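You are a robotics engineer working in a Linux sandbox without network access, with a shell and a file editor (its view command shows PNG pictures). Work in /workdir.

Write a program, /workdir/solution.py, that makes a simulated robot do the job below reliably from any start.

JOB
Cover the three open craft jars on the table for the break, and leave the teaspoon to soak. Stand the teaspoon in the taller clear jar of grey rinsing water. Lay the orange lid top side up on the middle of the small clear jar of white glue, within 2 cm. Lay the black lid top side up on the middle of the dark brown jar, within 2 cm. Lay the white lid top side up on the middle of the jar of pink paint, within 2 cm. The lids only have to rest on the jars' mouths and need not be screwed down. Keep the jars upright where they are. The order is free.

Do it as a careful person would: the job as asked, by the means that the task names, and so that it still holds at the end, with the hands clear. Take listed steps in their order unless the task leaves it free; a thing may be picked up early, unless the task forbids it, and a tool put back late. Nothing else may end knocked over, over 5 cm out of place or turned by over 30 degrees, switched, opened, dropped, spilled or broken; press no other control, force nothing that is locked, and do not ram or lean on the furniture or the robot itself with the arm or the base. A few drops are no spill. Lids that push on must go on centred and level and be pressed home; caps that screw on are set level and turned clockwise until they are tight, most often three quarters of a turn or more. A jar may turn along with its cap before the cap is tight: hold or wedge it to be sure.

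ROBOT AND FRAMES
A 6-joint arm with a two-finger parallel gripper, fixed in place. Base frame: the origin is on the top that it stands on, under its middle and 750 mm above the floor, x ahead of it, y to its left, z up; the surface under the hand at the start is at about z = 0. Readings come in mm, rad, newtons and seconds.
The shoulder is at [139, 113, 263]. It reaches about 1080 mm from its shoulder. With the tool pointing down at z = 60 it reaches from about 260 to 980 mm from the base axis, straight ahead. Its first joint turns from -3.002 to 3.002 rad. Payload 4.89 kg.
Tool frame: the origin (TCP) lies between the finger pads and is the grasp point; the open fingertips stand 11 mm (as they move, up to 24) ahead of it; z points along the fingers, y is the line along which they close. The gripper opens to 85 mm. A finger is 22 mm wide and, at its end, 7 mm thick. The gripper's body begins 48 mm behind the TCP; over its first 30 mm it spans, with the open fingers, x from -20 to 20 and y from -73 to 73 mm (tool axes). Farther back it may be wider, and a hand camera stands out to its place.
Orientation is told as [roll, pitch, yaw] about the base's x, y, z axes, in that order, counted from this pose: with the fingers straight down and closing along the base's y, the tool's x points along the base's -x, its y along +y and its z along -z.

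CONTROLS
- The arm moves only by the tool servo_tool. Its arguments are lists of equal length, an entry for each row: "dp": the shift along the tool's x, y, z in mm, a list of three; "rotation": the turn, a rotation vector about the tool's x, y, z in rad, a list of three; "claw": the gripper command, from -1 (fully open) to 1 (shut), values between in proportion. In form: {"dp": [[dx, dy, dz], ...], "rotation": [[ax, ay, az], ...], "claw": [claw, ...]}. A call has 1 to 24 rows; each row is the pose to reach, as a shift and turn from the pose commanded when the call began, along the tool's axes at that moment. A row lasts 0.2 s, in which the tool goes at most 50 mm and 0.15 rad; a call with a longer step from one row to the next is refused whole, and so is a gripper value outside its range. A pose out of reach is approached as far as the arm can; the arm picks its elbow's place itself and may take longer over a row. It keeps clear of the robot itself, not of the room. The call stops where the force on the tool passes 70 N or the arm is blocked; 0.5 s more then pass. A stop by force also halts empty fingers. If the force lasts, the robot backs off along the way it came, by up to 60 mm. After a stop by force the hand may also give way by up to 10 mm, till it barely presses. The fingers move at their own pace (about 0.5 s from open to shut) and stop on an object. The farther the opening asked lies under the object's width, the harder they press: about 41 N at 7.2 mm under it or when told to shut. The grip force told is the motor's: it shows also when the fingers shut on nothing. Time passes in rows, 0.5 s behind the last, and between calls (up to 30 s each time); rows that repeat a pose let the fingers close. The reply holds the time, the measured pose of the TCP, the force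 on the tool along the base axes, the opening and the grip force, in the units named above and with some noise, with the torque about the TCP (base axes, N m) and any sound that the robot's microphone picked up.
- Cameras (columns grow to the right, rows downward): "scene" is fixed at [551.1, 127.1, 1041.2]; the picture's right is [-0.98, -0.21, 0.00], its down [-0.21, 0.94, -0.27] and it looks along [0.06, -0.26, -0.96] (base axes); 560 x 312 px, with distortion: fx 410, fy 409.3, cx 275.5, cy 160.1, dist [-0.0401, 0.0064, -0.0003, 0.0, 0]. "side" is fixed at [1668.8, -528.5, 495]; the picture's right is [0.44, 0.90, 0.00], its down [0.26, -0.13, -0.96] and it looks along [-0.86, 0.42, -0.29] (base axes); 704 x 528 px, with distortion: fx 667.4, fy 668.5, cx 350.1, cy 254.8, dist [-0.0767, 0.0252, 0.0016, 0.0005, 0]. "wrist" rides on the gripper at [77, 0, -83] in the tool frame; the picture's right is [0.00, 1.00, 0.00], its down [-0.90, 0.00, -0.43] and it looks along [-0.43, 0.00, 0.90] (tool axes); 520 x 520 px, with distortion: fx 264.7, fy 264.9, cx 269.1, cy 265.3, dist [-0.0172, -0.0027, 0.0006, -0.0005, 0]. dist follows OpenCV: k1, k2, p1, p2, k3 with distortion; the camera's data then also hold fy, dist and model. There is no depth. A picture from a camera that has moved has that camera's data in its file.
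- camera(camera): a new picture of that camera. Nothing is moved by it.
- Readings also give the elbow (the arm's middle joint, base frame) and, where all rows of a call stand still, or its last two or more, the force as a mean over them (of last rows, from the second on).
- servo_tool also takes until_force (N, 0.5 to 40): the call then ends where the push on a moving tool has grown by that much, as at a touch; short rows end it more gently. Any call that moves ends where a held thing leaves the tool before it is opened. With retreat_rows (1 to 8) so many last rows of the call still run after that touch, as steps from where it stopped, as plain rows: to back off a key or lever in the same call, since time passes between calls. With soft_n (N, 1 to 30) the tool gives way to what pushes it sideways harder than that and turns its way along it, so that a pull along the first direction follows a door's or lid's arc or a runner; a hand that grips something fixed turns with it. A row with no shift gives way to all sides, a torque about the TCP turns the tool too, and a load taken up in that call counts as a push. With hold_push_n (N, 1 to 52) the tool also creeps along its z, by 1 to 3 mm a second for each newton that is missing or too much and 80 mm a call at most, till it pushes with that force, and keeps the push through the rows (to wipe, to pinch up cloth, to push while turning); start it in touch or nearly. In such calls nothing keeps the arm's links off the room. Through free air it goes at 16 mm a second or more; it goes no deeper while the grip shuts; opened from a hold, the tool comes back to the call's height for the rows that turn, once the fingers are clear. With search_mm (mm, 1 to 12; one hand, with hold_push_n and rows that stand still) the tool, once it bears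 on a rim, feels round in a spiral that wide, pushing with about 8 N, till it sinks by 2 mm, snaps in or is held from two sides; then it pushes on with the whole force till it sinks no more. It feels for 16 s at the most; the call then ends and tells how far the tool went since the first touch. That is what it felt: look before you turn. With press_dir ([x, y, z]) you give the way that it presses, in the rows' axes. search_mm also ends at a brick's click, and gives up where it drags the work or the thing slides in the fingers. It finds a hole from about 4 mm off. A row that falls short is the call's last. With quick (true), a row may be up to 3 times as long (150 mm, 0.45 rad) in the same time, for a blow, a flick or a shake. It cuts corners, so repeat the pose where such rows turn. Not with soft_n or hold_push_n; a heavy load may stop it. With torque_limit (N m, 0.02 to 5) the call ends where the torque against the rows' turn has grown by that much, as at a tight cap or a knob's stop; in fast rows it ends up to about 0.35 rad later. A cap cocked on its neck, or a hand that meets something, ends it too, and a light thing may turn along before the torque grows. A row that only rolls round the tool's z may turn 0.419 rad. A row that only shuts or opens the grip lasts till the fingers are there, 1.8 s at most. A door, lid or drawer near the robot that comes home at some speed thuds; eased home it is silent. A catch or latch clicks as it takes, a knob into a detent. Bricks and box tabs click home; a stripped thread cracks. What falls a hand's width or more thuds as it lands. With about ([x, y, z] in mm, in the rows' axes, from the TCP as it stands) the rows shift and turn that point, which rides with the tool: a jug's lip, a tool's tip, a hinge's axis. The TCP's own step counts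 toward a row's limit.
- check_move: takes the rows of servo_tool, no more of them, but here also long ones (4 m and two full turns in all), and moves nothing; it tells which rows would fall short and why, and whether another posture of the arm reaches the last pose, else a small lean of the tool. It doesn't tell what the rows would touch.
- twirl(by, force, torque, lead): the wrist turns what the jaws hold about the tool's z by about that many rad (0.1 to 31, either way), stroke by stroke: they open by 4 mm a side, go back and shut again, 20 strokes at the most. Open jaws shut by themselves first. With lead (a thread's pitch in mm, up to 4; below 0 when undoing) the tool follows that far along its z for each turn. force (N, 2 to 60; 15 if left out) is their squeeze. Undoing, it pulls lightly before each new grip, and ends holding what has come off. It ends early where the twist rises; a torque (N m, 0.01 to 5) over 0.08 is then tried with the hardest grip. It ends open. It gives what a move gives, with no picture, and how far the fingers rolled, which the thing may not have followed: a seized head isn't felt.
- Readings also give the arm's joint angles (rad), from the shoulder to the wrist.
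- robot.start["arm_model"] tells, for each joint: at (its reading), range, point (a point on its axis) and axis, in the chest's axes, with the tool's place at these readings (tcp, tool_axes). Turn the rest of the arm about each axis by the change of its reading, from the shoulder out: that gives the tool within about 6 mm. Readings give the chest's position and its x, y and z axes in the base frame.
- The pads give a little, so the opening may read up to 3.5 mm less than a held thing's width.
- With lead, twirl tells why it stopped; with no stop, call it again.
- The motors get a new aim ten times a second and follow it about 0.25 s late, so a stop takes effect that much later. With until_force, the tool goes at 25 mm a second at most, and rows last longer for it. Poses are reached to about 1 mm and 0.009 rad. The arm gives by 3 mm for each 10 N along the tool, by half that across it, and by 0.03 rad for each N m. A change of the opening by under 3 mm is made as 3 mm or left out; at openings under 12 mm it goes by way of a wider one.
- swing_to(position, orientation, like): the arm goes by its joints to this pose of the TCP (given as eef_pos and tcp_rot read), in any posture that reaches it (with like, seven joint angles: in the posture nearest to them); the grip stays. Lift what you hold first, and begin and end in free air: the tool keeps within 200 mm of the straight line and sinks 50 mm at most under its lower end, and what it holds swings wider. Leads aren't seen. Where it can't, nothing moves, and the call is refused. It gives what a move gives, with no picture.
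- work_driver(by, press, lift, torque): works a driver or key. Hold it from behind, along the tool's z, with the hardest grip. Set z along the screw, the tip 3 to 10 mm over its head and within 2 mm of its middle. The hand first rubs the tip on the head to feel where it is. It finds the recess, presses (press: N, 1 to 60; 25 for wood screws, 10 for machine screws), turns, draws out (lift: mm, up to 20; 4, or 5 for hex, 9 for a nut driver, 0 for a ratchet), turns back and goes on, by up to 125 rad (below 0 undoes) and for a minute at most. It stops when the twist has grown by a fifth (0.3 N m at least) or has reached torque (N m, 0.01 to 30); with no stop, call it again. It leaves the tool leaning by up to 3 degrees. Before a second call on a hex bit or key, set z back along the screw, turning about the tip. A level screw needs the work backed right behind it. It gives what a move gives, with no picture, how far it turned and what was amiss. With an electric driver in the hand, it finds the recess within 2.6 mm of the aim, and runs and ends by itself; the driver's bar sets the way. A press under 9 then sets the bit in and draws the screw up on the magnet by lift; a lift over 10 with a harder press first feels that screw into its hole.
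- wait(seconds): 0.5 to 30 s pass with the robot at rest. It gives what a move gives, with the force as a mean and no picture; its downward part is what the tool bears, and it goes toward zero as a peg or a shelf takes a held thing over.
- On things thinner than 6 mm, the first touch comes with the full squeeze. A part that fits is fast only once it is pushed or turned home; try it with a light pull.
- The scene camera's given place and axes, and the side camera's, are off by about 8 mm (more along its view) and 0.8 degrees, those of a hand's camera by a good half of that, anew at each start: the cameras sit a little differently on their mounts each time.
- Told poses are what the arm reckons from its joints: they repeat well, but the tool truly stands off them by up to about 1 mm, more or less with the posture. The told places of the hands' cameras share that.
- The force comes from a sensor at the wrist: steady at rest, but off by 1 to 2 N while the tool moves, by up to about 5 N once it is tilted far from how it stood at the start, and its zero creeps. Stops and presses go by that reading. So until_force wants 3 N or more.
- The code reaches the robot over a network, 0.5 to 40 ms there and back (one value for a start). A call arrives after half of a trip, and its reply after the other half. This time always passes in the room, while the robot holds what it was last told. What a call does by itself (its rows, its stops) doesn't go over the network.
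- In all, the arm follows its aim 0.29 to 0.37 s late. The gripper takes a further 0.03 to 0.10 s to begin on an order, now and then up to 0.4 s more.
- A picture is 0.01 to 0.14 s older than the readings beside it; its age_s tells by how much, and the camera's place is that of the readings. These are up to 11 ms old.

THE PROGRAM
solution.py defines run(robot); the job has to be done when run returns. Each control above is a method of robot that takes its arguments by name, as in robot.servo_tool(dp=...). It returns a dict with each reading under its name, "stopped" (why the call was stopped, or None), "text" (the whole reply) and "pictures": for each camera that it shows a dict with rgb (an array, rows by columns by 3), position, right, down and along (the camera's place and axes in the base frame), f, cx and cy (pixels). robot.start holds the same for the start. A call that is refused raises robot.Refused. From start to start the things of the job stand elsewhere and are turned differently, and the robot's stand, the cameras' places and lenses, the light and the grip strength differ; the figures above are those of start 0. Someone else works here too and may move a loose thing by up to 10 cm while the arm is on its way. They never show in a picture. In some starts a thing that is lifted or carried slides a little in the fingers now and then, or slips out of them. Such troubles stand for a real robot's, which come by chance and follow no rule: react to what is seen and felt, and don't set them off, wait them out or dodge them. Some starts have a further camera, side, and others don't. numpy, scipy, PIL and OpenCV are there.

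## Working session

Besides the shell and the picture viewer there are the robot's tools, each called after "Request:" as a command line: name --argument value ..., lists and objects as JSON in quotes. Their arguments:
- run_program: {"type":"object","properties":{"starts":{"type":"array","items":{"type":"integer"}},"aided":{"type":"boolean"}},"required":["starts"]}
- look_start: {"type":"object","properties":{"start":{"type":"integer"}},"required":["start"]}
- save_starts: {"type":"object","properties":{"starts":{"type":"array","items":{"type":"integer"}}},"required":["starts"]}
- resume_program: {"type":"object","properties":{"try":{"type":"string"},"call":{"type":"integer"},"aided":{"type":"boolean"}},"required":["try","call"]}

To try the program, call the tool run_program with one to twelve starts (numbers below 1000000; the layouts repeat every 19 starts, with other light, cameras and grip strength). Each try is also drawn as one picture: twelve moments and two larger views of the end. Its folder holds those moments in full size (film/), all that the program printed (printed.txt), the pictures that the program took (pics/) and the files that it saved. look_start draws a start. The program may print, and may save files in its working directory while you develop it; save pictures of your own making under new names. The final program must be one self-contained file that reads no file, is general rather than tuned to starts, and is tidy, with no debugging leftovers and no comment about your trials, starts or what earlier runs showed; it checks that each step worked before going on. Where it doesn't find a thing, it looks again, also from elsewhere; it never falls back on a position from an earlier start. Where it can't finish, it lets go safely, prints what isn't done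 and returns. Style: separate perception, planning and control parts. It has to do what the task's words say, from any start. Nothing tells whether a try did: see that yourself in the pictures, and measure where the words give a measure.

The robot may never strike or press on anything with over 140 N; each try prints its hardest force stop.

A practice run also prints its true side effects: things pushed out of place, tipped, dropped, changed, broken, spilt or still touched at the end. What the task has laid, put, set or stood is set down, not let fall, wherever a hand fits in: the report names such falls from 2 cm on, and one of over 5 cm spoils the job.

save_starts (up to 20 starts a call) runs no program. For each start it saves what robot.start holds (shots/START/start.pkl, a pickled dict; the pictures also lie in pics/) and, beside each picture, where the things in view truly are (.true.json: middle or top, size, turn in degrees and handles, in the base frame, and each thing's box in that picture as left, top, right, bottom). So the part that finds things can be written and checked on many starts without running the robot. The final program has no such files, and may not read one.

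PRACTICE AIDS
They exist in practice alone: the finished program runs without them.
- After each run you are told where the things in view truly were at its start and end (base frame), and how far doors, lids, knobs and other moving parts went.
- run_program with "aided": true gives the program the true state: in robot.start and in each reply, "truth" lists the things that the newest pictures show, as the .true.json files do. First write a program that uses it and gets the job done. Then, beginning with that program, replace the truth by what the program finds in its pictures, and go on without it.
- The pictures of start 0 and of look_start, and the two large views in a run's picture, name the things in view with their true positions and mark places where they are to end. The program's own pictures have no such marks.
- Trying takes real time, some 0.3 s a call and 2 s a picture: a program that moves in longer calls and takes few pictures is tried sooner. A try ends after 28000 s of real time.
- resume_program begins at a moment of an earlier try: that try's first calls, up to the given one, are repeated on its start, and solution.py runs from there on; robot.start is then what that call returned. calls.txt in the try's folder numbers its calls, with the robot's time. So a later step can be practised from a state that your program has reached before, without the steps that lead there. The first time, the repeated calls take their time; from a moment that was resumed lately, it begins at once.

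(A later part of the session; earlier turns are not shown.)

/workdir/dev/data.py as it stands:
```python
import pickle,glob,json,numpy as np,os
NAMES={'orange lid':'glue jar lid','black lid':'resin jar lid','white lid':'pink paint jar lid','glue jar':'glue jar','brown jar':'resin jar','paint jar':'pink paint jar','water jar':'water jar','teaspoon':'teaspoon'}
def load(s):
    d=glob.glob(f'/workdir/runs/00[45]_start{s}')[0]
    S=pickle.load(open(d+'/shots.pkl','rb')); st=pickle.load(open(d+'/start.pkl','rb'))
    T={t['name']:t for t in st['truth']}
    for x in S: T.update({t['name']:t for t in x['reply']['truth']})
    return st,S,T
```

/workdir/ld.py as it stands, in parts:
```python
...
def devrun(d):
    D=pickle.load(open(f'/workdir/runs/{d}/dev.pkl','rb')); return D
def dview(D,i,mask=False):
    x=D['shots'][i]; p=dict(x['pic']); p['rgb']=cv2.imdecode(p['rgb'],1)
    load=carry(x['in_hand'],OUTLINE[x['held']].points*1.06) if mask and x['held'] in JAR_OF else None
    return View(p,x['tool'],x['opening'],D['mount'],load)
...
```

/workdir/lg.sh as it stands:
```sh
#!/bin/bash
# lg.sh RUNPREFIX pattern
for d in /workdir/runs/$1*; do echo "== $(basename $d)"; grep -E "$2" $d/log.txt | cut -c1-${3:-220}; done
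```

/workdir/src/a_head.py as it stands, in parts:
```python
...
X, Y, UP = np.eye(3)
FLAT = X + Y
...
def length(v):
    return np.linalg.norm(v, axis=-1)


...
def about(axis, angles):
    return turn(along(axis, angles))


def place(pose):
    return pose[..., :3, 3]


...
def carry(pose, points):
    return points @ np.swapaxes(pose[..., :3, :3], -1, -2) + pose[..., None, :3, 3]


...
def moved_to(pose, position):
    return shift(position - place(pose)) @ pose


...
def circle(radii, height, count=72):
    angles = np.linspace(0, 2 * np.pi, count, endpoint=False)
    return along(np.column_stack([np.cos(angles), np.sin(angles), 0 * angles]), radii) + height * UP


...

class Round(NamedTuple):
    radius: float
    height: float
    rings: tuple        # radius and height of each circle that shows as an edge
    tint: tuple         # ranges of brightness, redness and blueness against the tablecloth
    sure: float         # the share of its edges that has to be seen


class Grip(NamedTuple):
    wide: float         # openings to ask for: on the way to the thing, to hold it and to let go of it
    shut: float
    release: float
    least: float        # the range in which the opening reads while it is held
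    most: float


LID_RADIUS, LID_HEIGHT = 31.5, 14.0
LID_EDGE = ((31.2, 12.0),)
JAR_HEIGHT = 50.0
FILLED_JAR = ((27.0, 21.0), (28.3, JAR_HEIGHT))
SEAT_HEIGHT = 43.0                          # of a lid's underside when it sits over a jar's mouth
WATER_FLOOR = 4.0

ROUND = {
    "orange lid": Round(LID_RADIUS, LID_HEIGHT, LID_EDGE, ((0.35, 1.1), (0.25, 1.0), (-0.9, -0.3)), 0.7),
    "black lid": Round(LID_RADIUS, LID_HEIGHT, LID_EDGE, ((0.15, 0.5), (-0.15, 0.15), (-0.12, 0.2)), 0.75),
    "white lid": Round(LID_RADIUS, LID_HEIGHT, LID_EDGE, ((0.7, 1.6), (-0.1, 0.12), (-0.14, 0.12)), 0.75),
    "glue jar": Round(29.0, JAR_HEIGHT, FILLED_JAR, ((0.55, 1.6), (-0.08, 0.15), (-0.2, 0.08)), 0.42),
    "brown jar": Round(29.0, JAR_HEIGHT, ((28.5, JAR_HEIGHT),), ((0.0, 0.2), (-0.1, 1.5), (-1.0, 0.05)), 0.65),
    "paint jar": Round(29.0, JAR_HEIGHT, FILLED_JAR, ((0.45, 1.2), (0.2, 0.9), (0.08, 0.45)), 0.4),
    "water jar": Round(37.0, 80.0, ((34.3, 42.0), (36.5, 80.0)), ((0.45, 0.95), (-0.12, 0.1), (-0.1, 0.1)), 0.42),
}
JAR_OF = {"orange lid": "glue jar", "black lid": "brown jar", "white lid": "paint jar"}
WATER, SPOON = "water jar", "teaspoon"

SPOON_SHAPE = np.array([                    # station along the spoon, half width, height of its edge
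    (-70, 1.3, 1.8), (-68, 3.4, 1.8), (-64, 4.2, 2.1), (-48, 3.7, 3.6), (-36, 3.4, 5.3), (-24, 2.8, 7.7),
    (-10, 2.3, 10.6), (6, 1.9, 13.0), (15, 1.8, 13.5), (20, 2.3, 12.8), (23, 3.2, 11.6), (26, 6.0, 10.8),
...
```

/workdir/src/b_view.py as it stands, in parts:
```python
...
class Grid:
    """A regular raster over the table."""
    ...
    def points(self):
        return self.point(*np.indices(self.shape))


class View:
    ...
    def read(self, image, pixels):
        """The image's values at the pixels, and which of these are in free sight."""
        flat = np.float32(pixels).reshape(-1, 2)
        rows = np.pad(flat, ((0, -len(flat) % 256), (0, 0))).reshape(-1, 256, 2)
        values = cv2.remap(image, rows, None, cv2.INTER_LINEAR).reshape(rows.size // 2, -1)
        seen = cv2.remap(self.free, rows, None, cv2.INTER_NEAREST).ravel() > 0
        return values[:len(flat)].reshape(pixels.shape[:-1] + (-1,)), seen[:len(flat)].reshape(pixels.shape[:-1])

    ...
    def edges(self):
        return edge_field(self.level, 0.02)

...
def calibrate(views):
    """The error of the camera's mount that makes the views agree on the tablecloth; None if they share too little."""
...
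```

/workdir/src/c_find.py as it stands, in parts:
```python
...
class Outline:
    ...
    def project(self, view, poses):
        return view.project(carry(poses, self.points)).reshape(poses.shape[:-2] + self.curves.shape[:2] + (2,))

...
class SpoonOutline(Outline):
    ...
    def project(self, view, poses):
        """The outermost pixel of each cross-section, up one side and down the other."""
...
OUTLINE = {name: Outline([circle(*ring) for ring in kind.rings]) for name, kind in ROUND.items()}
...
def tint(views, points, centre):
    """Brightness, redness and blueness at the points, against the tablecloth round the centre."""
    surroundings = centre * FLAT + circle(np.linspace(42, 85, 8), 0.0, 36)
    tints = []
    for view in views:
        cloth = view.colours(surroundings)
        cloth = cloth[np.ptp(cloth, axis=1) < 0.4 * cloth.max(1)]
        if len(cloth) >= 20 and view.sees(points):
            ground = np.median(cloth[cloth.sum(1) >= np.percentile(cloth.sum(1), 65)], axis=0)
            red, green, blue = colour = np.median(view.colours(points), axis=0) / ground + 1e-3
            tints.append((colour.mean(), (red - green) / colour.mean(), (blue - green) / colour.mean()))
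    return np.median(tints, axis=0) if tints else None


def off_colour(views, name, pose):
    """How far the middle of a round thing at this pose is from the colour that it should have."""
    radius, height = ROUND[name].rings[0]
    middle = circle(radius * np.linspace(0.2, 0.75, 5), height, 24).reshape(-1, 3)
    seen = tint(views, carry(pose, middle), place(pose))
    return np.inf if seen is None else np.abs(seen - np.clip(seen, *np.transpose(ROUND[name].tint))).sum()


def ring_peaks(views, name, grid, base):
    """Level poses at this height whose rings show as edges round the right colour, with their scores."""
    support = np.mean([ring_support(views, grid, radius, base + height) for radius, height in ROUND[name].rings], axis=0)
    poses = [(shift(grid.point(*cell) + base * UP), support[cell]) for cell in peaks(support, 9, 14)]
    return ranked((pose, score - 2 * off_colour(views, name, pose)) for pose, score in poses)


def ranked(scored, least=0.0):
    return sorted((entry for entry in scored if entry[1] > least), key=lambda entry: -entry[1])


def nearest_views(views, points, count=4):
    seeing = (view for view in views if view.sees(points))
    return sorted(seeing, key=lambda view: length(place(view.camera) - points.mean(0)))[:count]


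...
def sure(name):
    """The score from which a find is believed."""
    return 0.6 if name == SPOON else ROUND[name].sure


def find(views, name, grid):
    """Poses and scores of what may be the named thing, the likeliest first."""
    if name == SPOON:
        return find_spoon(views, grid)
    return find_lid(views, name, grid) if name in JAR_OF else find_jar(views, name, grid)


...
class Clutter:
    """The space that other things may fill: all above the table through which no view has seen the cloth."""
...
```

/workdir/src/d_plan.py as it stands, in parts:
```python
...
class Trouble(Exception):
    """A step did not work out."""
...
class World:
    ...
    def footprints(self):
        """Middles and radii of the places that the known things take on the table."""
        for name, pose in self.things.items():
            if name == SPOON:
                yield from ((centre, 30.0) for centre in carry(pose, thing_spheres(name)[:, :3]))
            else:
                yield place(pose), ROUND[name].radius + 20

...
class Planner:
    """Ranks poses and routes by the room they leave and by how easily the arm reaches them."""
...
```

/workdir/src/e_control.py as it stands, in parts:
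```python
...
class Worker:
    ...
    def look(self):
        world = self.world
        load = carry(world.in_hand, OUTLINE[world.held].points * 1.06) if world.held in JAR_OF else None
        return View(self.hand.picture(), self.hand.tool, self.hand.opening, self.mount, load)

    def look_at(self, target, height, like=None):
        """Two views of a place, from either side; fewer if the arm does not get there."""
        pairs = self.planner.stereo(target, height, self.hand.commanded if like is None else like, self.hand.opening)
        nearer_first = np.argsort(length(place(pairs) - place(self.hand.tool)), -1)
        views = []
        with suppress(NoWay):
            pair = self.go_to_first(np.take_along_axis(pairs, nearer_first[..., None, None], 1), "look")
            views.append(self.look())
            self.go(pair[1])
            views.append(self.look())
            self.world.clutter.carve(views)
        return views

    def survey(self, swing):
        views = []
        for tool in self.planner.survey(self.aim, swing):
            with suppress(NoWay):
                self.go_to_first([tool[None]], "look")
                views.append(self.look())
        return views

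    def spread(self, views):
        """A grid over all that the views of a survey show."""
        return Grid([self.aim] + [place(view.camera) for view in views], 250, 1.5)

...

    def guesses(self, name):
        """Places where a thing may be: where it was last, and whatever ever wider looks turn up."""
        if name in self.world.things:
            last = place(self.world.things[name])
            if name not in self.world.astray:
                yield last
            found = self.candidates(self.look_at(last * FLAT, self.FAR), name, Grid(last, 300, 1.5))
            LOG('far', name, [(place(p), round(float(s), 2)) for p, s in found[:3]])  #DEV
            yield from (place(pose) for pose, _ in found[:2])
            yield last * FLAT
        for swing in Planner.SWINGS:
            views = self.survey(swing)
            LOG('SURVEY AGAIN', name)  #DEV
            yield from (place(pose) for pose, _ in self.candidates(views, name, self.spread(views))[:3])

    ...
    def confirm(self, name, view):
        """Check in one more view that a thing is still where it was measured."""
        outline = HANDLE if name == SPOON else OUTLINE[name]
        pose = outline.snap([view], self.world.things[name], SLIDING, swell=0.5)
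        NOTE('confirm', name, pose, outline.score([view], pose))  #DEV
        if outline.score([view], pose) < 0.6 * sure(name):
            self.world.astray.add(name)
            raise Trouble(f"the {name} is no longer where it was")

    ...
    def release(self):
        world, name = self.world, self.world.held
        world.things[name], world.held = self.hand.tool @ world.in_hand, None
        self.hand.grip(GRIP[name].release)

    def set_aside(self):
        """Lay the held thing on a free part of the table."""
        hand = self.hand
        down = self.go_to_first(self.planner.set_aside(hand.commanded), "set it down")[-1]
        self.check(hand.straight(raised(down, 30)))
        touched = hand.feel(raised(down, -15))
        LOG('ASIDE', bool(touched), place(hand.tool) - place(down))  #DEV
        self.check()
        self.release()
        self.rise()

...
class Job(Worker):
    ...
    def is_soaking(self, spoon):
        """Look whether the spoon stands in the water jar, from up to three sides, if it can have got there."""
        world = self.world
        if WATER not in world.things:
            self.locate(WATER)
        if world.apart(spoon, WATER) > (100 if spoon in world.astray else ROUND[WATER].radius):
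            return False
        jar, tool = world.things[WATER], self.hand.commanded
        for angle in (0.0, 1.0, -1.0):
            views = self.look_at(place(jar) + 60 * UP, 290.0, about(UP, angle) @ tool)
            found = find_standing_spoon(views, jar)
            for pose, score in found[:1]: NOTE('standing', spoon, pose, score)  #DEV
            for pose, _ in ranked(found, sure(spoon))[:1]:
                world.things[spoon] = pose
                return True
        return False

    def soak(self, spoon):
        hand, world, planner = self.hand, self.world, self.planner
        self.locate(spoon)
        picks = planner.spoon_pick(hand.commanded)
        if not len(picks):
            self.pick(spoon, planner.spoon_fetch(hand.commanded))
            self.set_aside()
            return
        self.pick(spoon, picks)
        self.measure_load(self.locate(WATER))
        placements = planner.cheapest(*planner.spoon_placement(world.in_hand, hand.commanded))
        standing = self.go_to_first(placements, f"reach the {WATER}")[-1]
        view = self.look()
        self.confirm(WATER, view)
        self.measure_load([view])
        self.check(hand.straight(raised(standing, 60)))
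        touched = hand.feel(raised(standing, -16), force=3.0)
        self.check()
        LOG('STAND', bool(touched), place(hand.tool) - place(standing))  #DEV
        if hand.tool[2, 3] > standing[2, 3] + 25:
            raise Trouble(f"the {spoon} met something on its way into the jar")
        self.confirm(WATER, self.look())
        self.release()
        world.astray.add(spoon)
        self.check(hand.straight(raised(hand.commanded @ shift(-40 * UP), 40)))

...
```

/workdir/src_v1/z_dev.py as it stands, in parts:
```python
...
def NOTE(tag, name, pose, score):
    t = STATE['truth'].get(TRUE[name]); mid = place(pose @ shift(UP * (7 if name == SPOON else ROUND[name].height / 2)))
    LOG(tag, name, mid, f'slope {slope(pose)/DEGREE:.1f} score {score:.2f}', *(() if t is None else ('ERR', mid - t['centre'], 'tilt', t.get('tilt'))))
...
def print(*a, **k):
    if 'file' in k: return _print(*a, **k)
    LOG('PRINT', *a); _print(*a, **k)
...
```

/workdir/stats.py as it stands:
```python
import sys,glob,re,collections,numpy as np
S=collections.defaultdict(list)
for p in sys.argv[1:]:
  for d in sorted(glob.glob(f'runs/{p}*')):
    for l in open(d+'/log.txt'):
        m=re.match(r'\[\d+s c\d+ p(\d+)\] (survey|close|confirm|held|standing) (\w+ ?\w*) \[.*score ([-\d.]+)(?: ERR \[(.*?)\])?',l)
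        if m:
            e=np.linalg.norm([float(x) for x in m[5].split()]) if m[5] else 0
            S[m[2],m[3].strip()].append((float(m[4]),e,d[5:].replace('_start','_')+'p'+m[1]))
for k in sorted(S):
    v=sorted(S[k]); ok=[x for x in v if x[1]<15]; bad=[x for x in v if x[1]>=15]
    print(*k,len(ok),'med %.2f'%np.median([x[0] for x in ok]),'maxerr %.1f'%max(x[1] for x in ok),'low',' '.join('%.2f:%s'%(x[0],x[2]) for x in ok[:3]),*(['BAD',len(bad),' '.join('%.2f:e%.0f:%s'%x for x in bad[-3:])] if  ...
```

View /workdir/view/s.png

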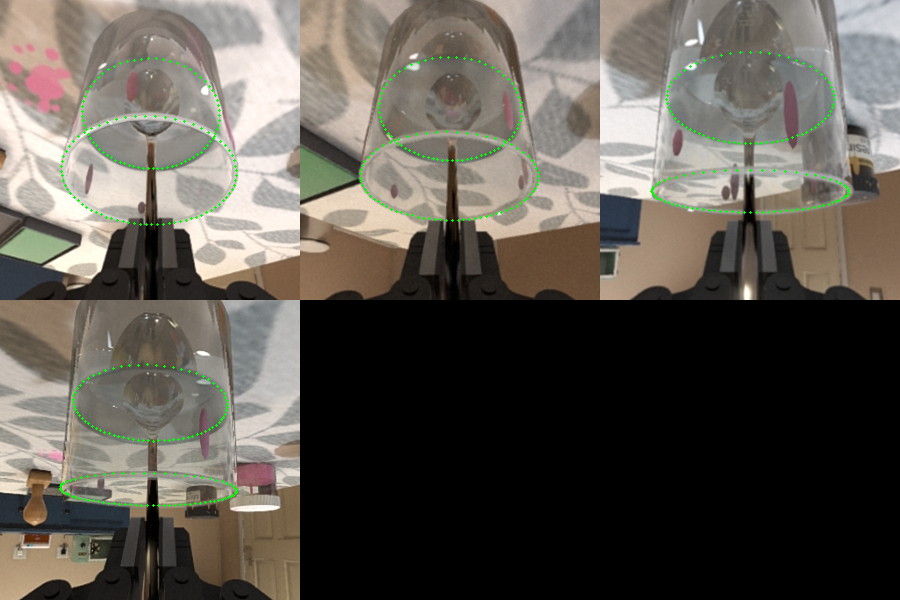

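```bash
cd /workdir && python3 stats.py 008 009 010 | grep -E "^(close|survey)" | grep -v spoon | cut -c1-130; cat > t23.py <<'E'
exec(open('ld.py').read())
from multiprocessing import Pool
import re
cv2.setNumThreads(1)
TR={'orange lid':'glue jar lid','black lid':'resin jar lid','white lid':'pink paint jar lid'}
TOP=circle(np.arange(14,27,1.5),14.,48).reshape(-1,3)
def busy(vs,p):
    a=[]
    for v in vs:
        f,seen=v.read(v.edges,v.project(carry(p,TOP))); a.append(length(f)[seen])
    return np.concatenate(a).mean()
def job(d):
    D=devrun(d); L=open(f'runs/{d}/log.txt').read(); out=[]
    n=int(re.search(r'p(\d+)\] survey',L)[1])+1
    for ii in [range(n)]+[(int(i)-1,int(i)) for i in re.findall(r'p(\d+)\] (?:found|far)',L)[:18]]:
        vs=[dview(D,i,True) for i in ii]; x=D['shots'][ii[-1]]; g=Grid([place(v.camera) for v in vs],200,1.5)
        for name in sys.argv[1].split(','):
            if x['held']==name: continue
            t=np.array(x['truth'][TR[name]]['centre'],float); f=ranked(find(vs,name,g),.45); e=lambda p: length((place(p)-t)*FLAT)
            for tag,ff in (('T',[q for q in f if e(q[0])<6][:1]),('F',[q for q in f if e(q[0])>40][:1])):
                for p,s in ff: out.append((tag,name,s,busy(nearest_views(vs,carry(p,OUTLINE[name].points[::8])),p),len(vs)))
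    return out
with Pool(2) as P: R=sum(P.map(job,[d[5:] for p in sys.argv[2:] for d in sorted(glob.glob(f'runs/{p}*'))]),[])
for name in sys.argv[1].split(','):
    T=[r for r in R if r[:2]==('T',name)]; F=[r for r in R if r[:2]==('F',name)]
    print(name,'T',len(T),np.percentile([r[3] for r in T],[5,50,90]),' '.join('%.2f/%.2f/%d'%r[2:] for r in sorted(T,key=lambda r:-r[3])[:8]))
    print(name,'F',len(F),' '.join('%.2f/%.2f/%d'%r[2:] for r in sorted(F,key=lambda r:r[3]-r[2])[:12]))
E
python3 t23.py "white lid,black lid,orange lid" 013 014
```

```text
close black lid 20 med 0.92 maxerr 1.9 low 0.87:009_6p20 0.87:009_7p20 0.89:009_15p26
close brown jar 10 med 0.98 maxerr 2.3 low 0.98:009_6p23 0.98:009_5p23 0.98:009_15p23
close glue jar 11 med 0.67 maxerr 2.4 low 0.62:009_6p15 0.62:009_4p15 0.63:009_5p15
close orange lid 20 med 0.92 maxerr 2.2 low 0.88:009_11p16 0.89:009_6p18 0.90:009_7p18
close paint jar 10 med 0.69 maxerr 2.0 low 0.63:009_6p31 0.68:009_3p31 0.68:008_0p34
close water jar 10 med 0.66 maxerr 2.3 low 0.54:009_11p69 0.61:009_7p42 0.64:009_8p42
close white lid 20 med 0.87 maxerr 2.4 low 0.79:009_3p34 0.84:009_7p34 0.84:009_6p28
survey black lid 14 med 0.94 maxerr 1.8 low 0.91:009_7p10 0.93:010_5p10 0.93:009_5p10
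survey brown jar 14 med 0.90 maxerr 2.5 low 0.86:009_4p10 0.88:009_7p10 0.88:009_3p10
survey glue jar 14 med 0.59 maxerr 1.6 low 0.55:009_11p8 0.55:010_6p10 0.55:009_6p10
survey orange lid 14 med 0.91 maxerr 2.3 low 0.89:009_3p10 0.90:008_0p10 0.91:010_5p10
survey paint jar 14 med 0.59 maxerr 2.2 low 0.50:008_0p10 0.51:010_0p10 0.54:009_11p8
survey water jar 14 med 0.55 maxerr 2.2 low 0.50:010_0p10 0.51:008_0p10 0.52:010_5p10
survey white lid 14 med 0.87 maxerr 2.6 low 0.81:009_11p8 0.83:009_6p10 0.84:010_6p10multiprocessing.pool.RemoteTraceback: 
"""
Traceback (most recent call last):
  File "/workdir/t23.py", line 21, in job
    for p,s in ff: out.append((tag,name,s,busy(nearest_views(vs,carry(p,OUTLINE[name].points[::8])),p),len(vs)))
                                          ~~~~^^^^^^^^^^^^^^^^^^^^^^^^^^^^^^^^^^^^^^^^^^^^^^^^^^^^^^^^
  File "/workdir/t23.py", line 11, in busy
    return np.concatenate(a).mean()
           ~~~~~~~~~~~~~~^^^
ValueError: need at least one array to concatenate
"""

The above exception was the direct cause of the following exception:

Traceback (most recent call last):
  File "/workdir/t23.py", line 23, in <module>
    with Pool(2) as P: R=sum(P.map(job,[d[5:] for p in sys.argv[2:] for d in sorted(glob.glob(f'runs/{p}*'))]),[])
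                             ~~~~~^^^^^^^^^^^^^^^^^^^^^^^^^^^^^^^^^^^^^^^^^^^^^^^^^^^^^^^^^^^^^^^^^^^^^^^^^^^^
ValueError: need at least one array to concatenate
```

```bash
cd /workdir && sed -i 's/busy(nearest_views(vs,carry(p,OUTLINE\[name\].points\[::8\])),p)/busy(nearest_views(vs,carry(p,OUTLINE[name].points[::8])) or vs,p)/' t23.py && python3 t23.py "white lid,black lid,orange lid" 013 014
```

```text
white lid T 94 [0.02 0.06 0.08] 0.84/0.15/2 0.82/0.13/2 0.81/0.13/2 0.87/0.11/2 0.84/0.10/2 0.77/0.10/2 0.89/0.09/11 0.86/0.09/2
white lid F 60 0.67/0.22/2 0.66/0.24/2 0.62/0.23/2 0.62/0.23/2 0.62/0.23/2 0.62/0.24/2 0.65/0.27/2 0.58/0.21/2 0.56/0.20/2 0.64/0.31/2 0.57/0.24/2 0.58/0.26/2
black lid T 118 [0.28 0.37 0.46] 0.80/0.60/2 0.83/0.54/2 0.87/0.54/2 0.95/0.53/2 0.95/0.52/11 0.94/0.52/10 0.94/0.51/11 0.91/0.47/11
black lid F 10 0.46/0.23/2 0.49/0.29/2 0.48/0.51/2 0.48/0.51/2 0.49/0.54/10 0.49/0.54/11 0.47/0.56/11 0.48/0.59/11 0.48/0.60/11 0.45/0.61/11
orange lid T 80 [0.23 0.27 0.36] 0.89/0.41/2 0.86/0.40/2 0.91/0.38/11 0.90/0.38/2 0.89/0.37/11 0.92/0.37/10 0.92/0.37/11 0.92/0.37/11
orange lid F 1 0.53/0.28/2
```

```bash
cd /workdir && python3 - <<'E'
s=open('src/a_head.py').read()
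a=s.index("class Round("); b=s.index("class Grip(")
s=s[:a]+'''class Round(NamedTuple):
    radius: float
    height: float
    rings: tuple        # radius and height of each circle that shows as an edge
    brightness: tuple   # ranges of the colour of its middle, against the tablecloth
    redness: tuple
    blueness: tuple
    sure: float         # the share of its edges that has to be seen
    pattern: float = 1  # the share of its middle that may show edges


'''+s[b:]
a=s.index("ROUND = {"); b=s.index("JAR_OF = ")
s=s[:a]+'''ROUND = {
    "orange lid": Round(LID_RADIUS, LID_HEIGHT, LID_EDGE, (0.35, 1.1), (0.25, 1.0), (-0.9, -0.3), 0.7),
    "black lid": Round(LID_RADIUS, LID_HEIGHT, LID_EDGE, (0.15, 0.5), (-0.15, 0.15), (-0.12, 0.2), 0.7),
    "white lid": Round(LID_RADIUS, LID_HEIGHT, LID_EDGE, (0.7, 1.6), (-0.1, 0.12), (-0.14, 0.12), 0.64, pattern=0.12),
    "glue jar": Round(29.0, JAR_HEIGHT, FILLED_JAR, (0.55, 1.6), (-0.08, 0.15), (-0.2, 0.08), 0.47),
    "brown jar": Round(29.0, JAR_HEIGHT, ((28.5, JAR_HEIGHT),), (0.0, 0.2), (-0.1, 1.5), (-1.0, 0.05), 0.7),
    "paint jar": Round(29.0, JAR_HEIGHT, FILLED_JAR, (0.45, 1.2), (0.2, 0.9), (0.08, 0.45), 0.5),
    "water jar": Round(37.0, 80.0, TALL_JAR, (0.45, 0.95), (-0.12, 0.1), (-0.1, 0.1), 0.45),
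}
'''+s[b:]
s=s.replace("FILLED_JAR = ((27.0, 21.0), (28.3, JAR_HEIGHT))\n","FILLED_JAR = ((27.0, 21.0), (28.3, JAR_HEIGHT))\nTALL_JAR = ((34.3, 42.0), (36.5, 80.0))\n")
open('src/a_head.py','w').write(s)

s=open('src/c_find.py').read()
s=s.replace('''    """Brightness, redness and blueness at the points, against the tablecloth round the centre."""''','''    """Brightness, redness and blueness at the points, against the tablecloth round the centre; and the share of edges."""''')
s=s.replace('''            tints.append((colour.mean(), (red - green) / colour.mean(), (blue - green) / colour.mean()))
''','''            edges, seen = view.read(view.edges, view.project(points))
            tints.append((colour.mean(), (red - green) / colour.mean(), (blue - green) / colour.mean(), length(edges[seen]).mean()))
''')
a=s.index("    radius, height = ROUND[name].rings[0]\n    middle = circle"); b=s.index("def ring_peaks")
s=s[:a]+'''    kind = ROUND[name]
    radius, height = kind.rings[0]
    middle = circle(radius * np.linspace(0.35, 0.85, 6), height, 32).reshape(-1, 3)
    seen = tint(views, carry(pose, middle), place(pose))
    low, high = np.transpose([kind.brightness, kind.redness, kind.blueness, (0, kind.pattern)])
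    return np.inf if seen is None else np.abs(seen - np.clip(seen, low, high)).sum()


'''+s[b:]
open('src/c_find.py','w').write(s)

s=open('src/e_control.py').read()
a=s.index("        views = []\n        for swing in Planner.SWINGS:\n            views += self.survey"); b=s.index("    def guesses(")
s=s[:a]+'''        world, views = self.world, []
        for swing in Planner.SWINGS:
            views += self.survey(swing)
            mount = calibrate(views) if len(views) > 5 else None
            if mount is None:
                continue
            self.mount, world.things = mount, {}
            for name in NAMES:
                for pose, score in self.candidates(views, name, self.spread(views))[:1]:
                    world.things[name] = pose
                    NOTE('survey', name, pose, score)  #DEV
            world.clutter = Clutter(views, world.footprints())
            if len(world.things) == len(NAMES):
                return
        if world.clutter is None:
            raise Trouble("too little of the table is in view")

    def candidates(self, views, name, grid):
        """Poses and scores of what may be the named thing.  Only a lid is looked for where another thing stands."""
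        world = self.world
        others = [place(pose) for other, pose in world.things.items()
                  if name not in JAR_OF and other not in (name, SPOON, world.held, *world.astray)]
        return [(pose, score) for pose, score in ranked(find(views, name, grid), LIKELY * sure(name))
                if all(length((place(pose) - other) * FLAT) > 30 for other in others)]

'''+s[b:]
s=s.replace("        self.confirm(WATER, self.look())\n        self.release()","        self.release()")
s=s.replace("290.0, about(UP, angle) @ tool)","290.0, moved_to(about(UP, angle) @ tool, place(tool)))")
s=s.replace("for pose, _ in ranked(found, sure(spoon))[:1]:","for pose, _ in ranked(found, LIKELY * sure(spoon))[:1]:")
s=s.replace("0.6 * sure(","PLAUSIBLE * sure(")
open('src/e_control.py','w').write(s)
s=open('src/a_head.py').read()
s=s.replace('''WATER, SPOON = "water jar", "teaspoon"
''','''WATER, SPOON = "water jar", "teaspoon"
NAMES = [*ROUND, SPOON]
LIKELY, PLAUSIBLE = 0.8, 0.6                # shares of a sure score: worth a closer look, and enough for what is expected
''')
open('src/a_head.py','w').write(s)
E
./build.sh; time python3 t20.py "white lid,black lid,orange lid,glue jar,brown jar,paint jar,water jar" 013 014
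```

```text
1659 solution.py
white lid T 0.70:14_43p64 0.76:13_11p30 0.77:14_41p37 0.78:13_11p57 0.79:14_38p37
white lid F 0.49:14_43p54:water jar | 0.45:14_48p16:glue jar | 0.29:14_49p38:resin jar lid | 0.29:14_43p39:teaspoon | 0.28:13_4p12:pink paint jar
black lid T 0.85:14_45p21 0.88:14_44p21 0.90:14_48p55 0.90:14_41p21 0.90:14_41p51
black lid F 0.55:14_42p63:petrol marker cap | 0.51:14_43p54:resin jar lid | 0.47:14_38p21:resin jar | 0.46:14_38p107:glue gun power key | 0.44:14_46p73:pink paint jar lid
orange lid T 0.89:13_11p53 0.89:14_49p52 0.89:14_44p19 0.89:13_11p19 0.89:14_45p19
orange lid F 0.55:14_45p34:glue jar lid | 0.38:14_49p46:plywood plaque | 0.37:14_46p63:rubber stamp | 0.30:14_46p85:big clay pot | 0.28:14_47p30:pink paint jar lid
glue jar T 0.60:13_11p16 0.63:13_4p16 0.64:14_46p14 0.64:14_44p16 0.64:14_43p16
glue jar F 0.54:14_42p120:pink paint jar lid | 0.46:14_39p50:water jar | 0.41:14_38p30:teaspoon | 0.38:14_39p58:resin jar lid | 0.37:14_42p63:petrol marker cap
brown jar T 0.98:14_49p24 0.98:14_40p25 0.98:13_3p25 0.98:13_11p25 0.98:14_46p23
brown jar F 0.65:14_46p14:resin jar lid | 0.46:14_44p12:resin jar | 0.26:14_48p19:sponge | 0.23:14_46p87:big clay pot | 0.21:14_42p63:white marker cap
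paint jar T 0.64:14_44p34 0.67:14_41p34 0.67:14_45p34 0.67:14_42p111 0.67:14_38p34
paint jar F 0.45:14_47p43:sequin sachet | 0.28:14_41p21:pink paint jar | 0.27:14_38p83:stopper | 0.22:14_38p46:pink paint jar lid | 0.18:14_46p103:steel dish
water jar T 0.61:14_49p46 0.63:13_3p43 0.63:13_11p47 0.64:14_45p47 0.64:14_41p43
water jar F 0.41:14_45p57:pink paint jar lid | 0.37:13_3p19:plywood plaque | 0.34:14_46p73:water jar | 0.33:13_11p16:glue jar | 0.33:14_38p28:resin jar lid
real	1m46.828s
user	3m24.550s
sys	0m0.483s
```

```bash
cd /workdir && ./lg.sh 014_start46 "teaspoon|SURVEY|PRINT" 150 | tail -14; time python3 t20.py teaspoon 014_start3 014_start4[0-6]
```

```text
[464s c383 p116] SURVEY AGAIN teaspoon
[464s c395 p116] found teaspoon []
[464s c407 p116] found teaspoon []
[464s c419 p116] found teaspoon []
[493s c441 p122] SURVEY AGAIN teaspoon
[504s c449 p124] found teaspoon []
[504s c461 p124] found teaspoon []
[512s c477 p126] found teaspoon [(array([ -35.7, -338.9,    0.5]), 0.6)]
[512s c477 p126] close teaspoon [ -37.5 -336.6    6.9] slope 24.6 score 0.60 ERR [-369.5  243.4  -55.1] tilt 99
[519s c485 p128] found teaspoon []
[519s c485 p128] PRINT the teaspoon is nowhere to be seen
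[523s c487 p129] RESULT teaspoon False
[544s c507 p137] standing teaspoon [ 341.2 -590.1   64.5] slope 96.9 score 0.62 ERR [  9.2 -10.1   2.5] tilt 99
[544s c507 p137] RESULT teaspoon True
teaspoon T 0.00:14_38p60 0.00:14_38p66 0.00:14_46p83 0.00:14_46p89 0.67:14_45p39
teaspoon F 0.61:14_46p19:sponge | 0.58:14_44p45:ink pad | 0.58:14_46p103:foam brush | 0.51:14_42p114:water jar | 0.50:14_43p30:teaspoon
real	2m22.342s
user	4m2.729s
sys	0m0.654s
```

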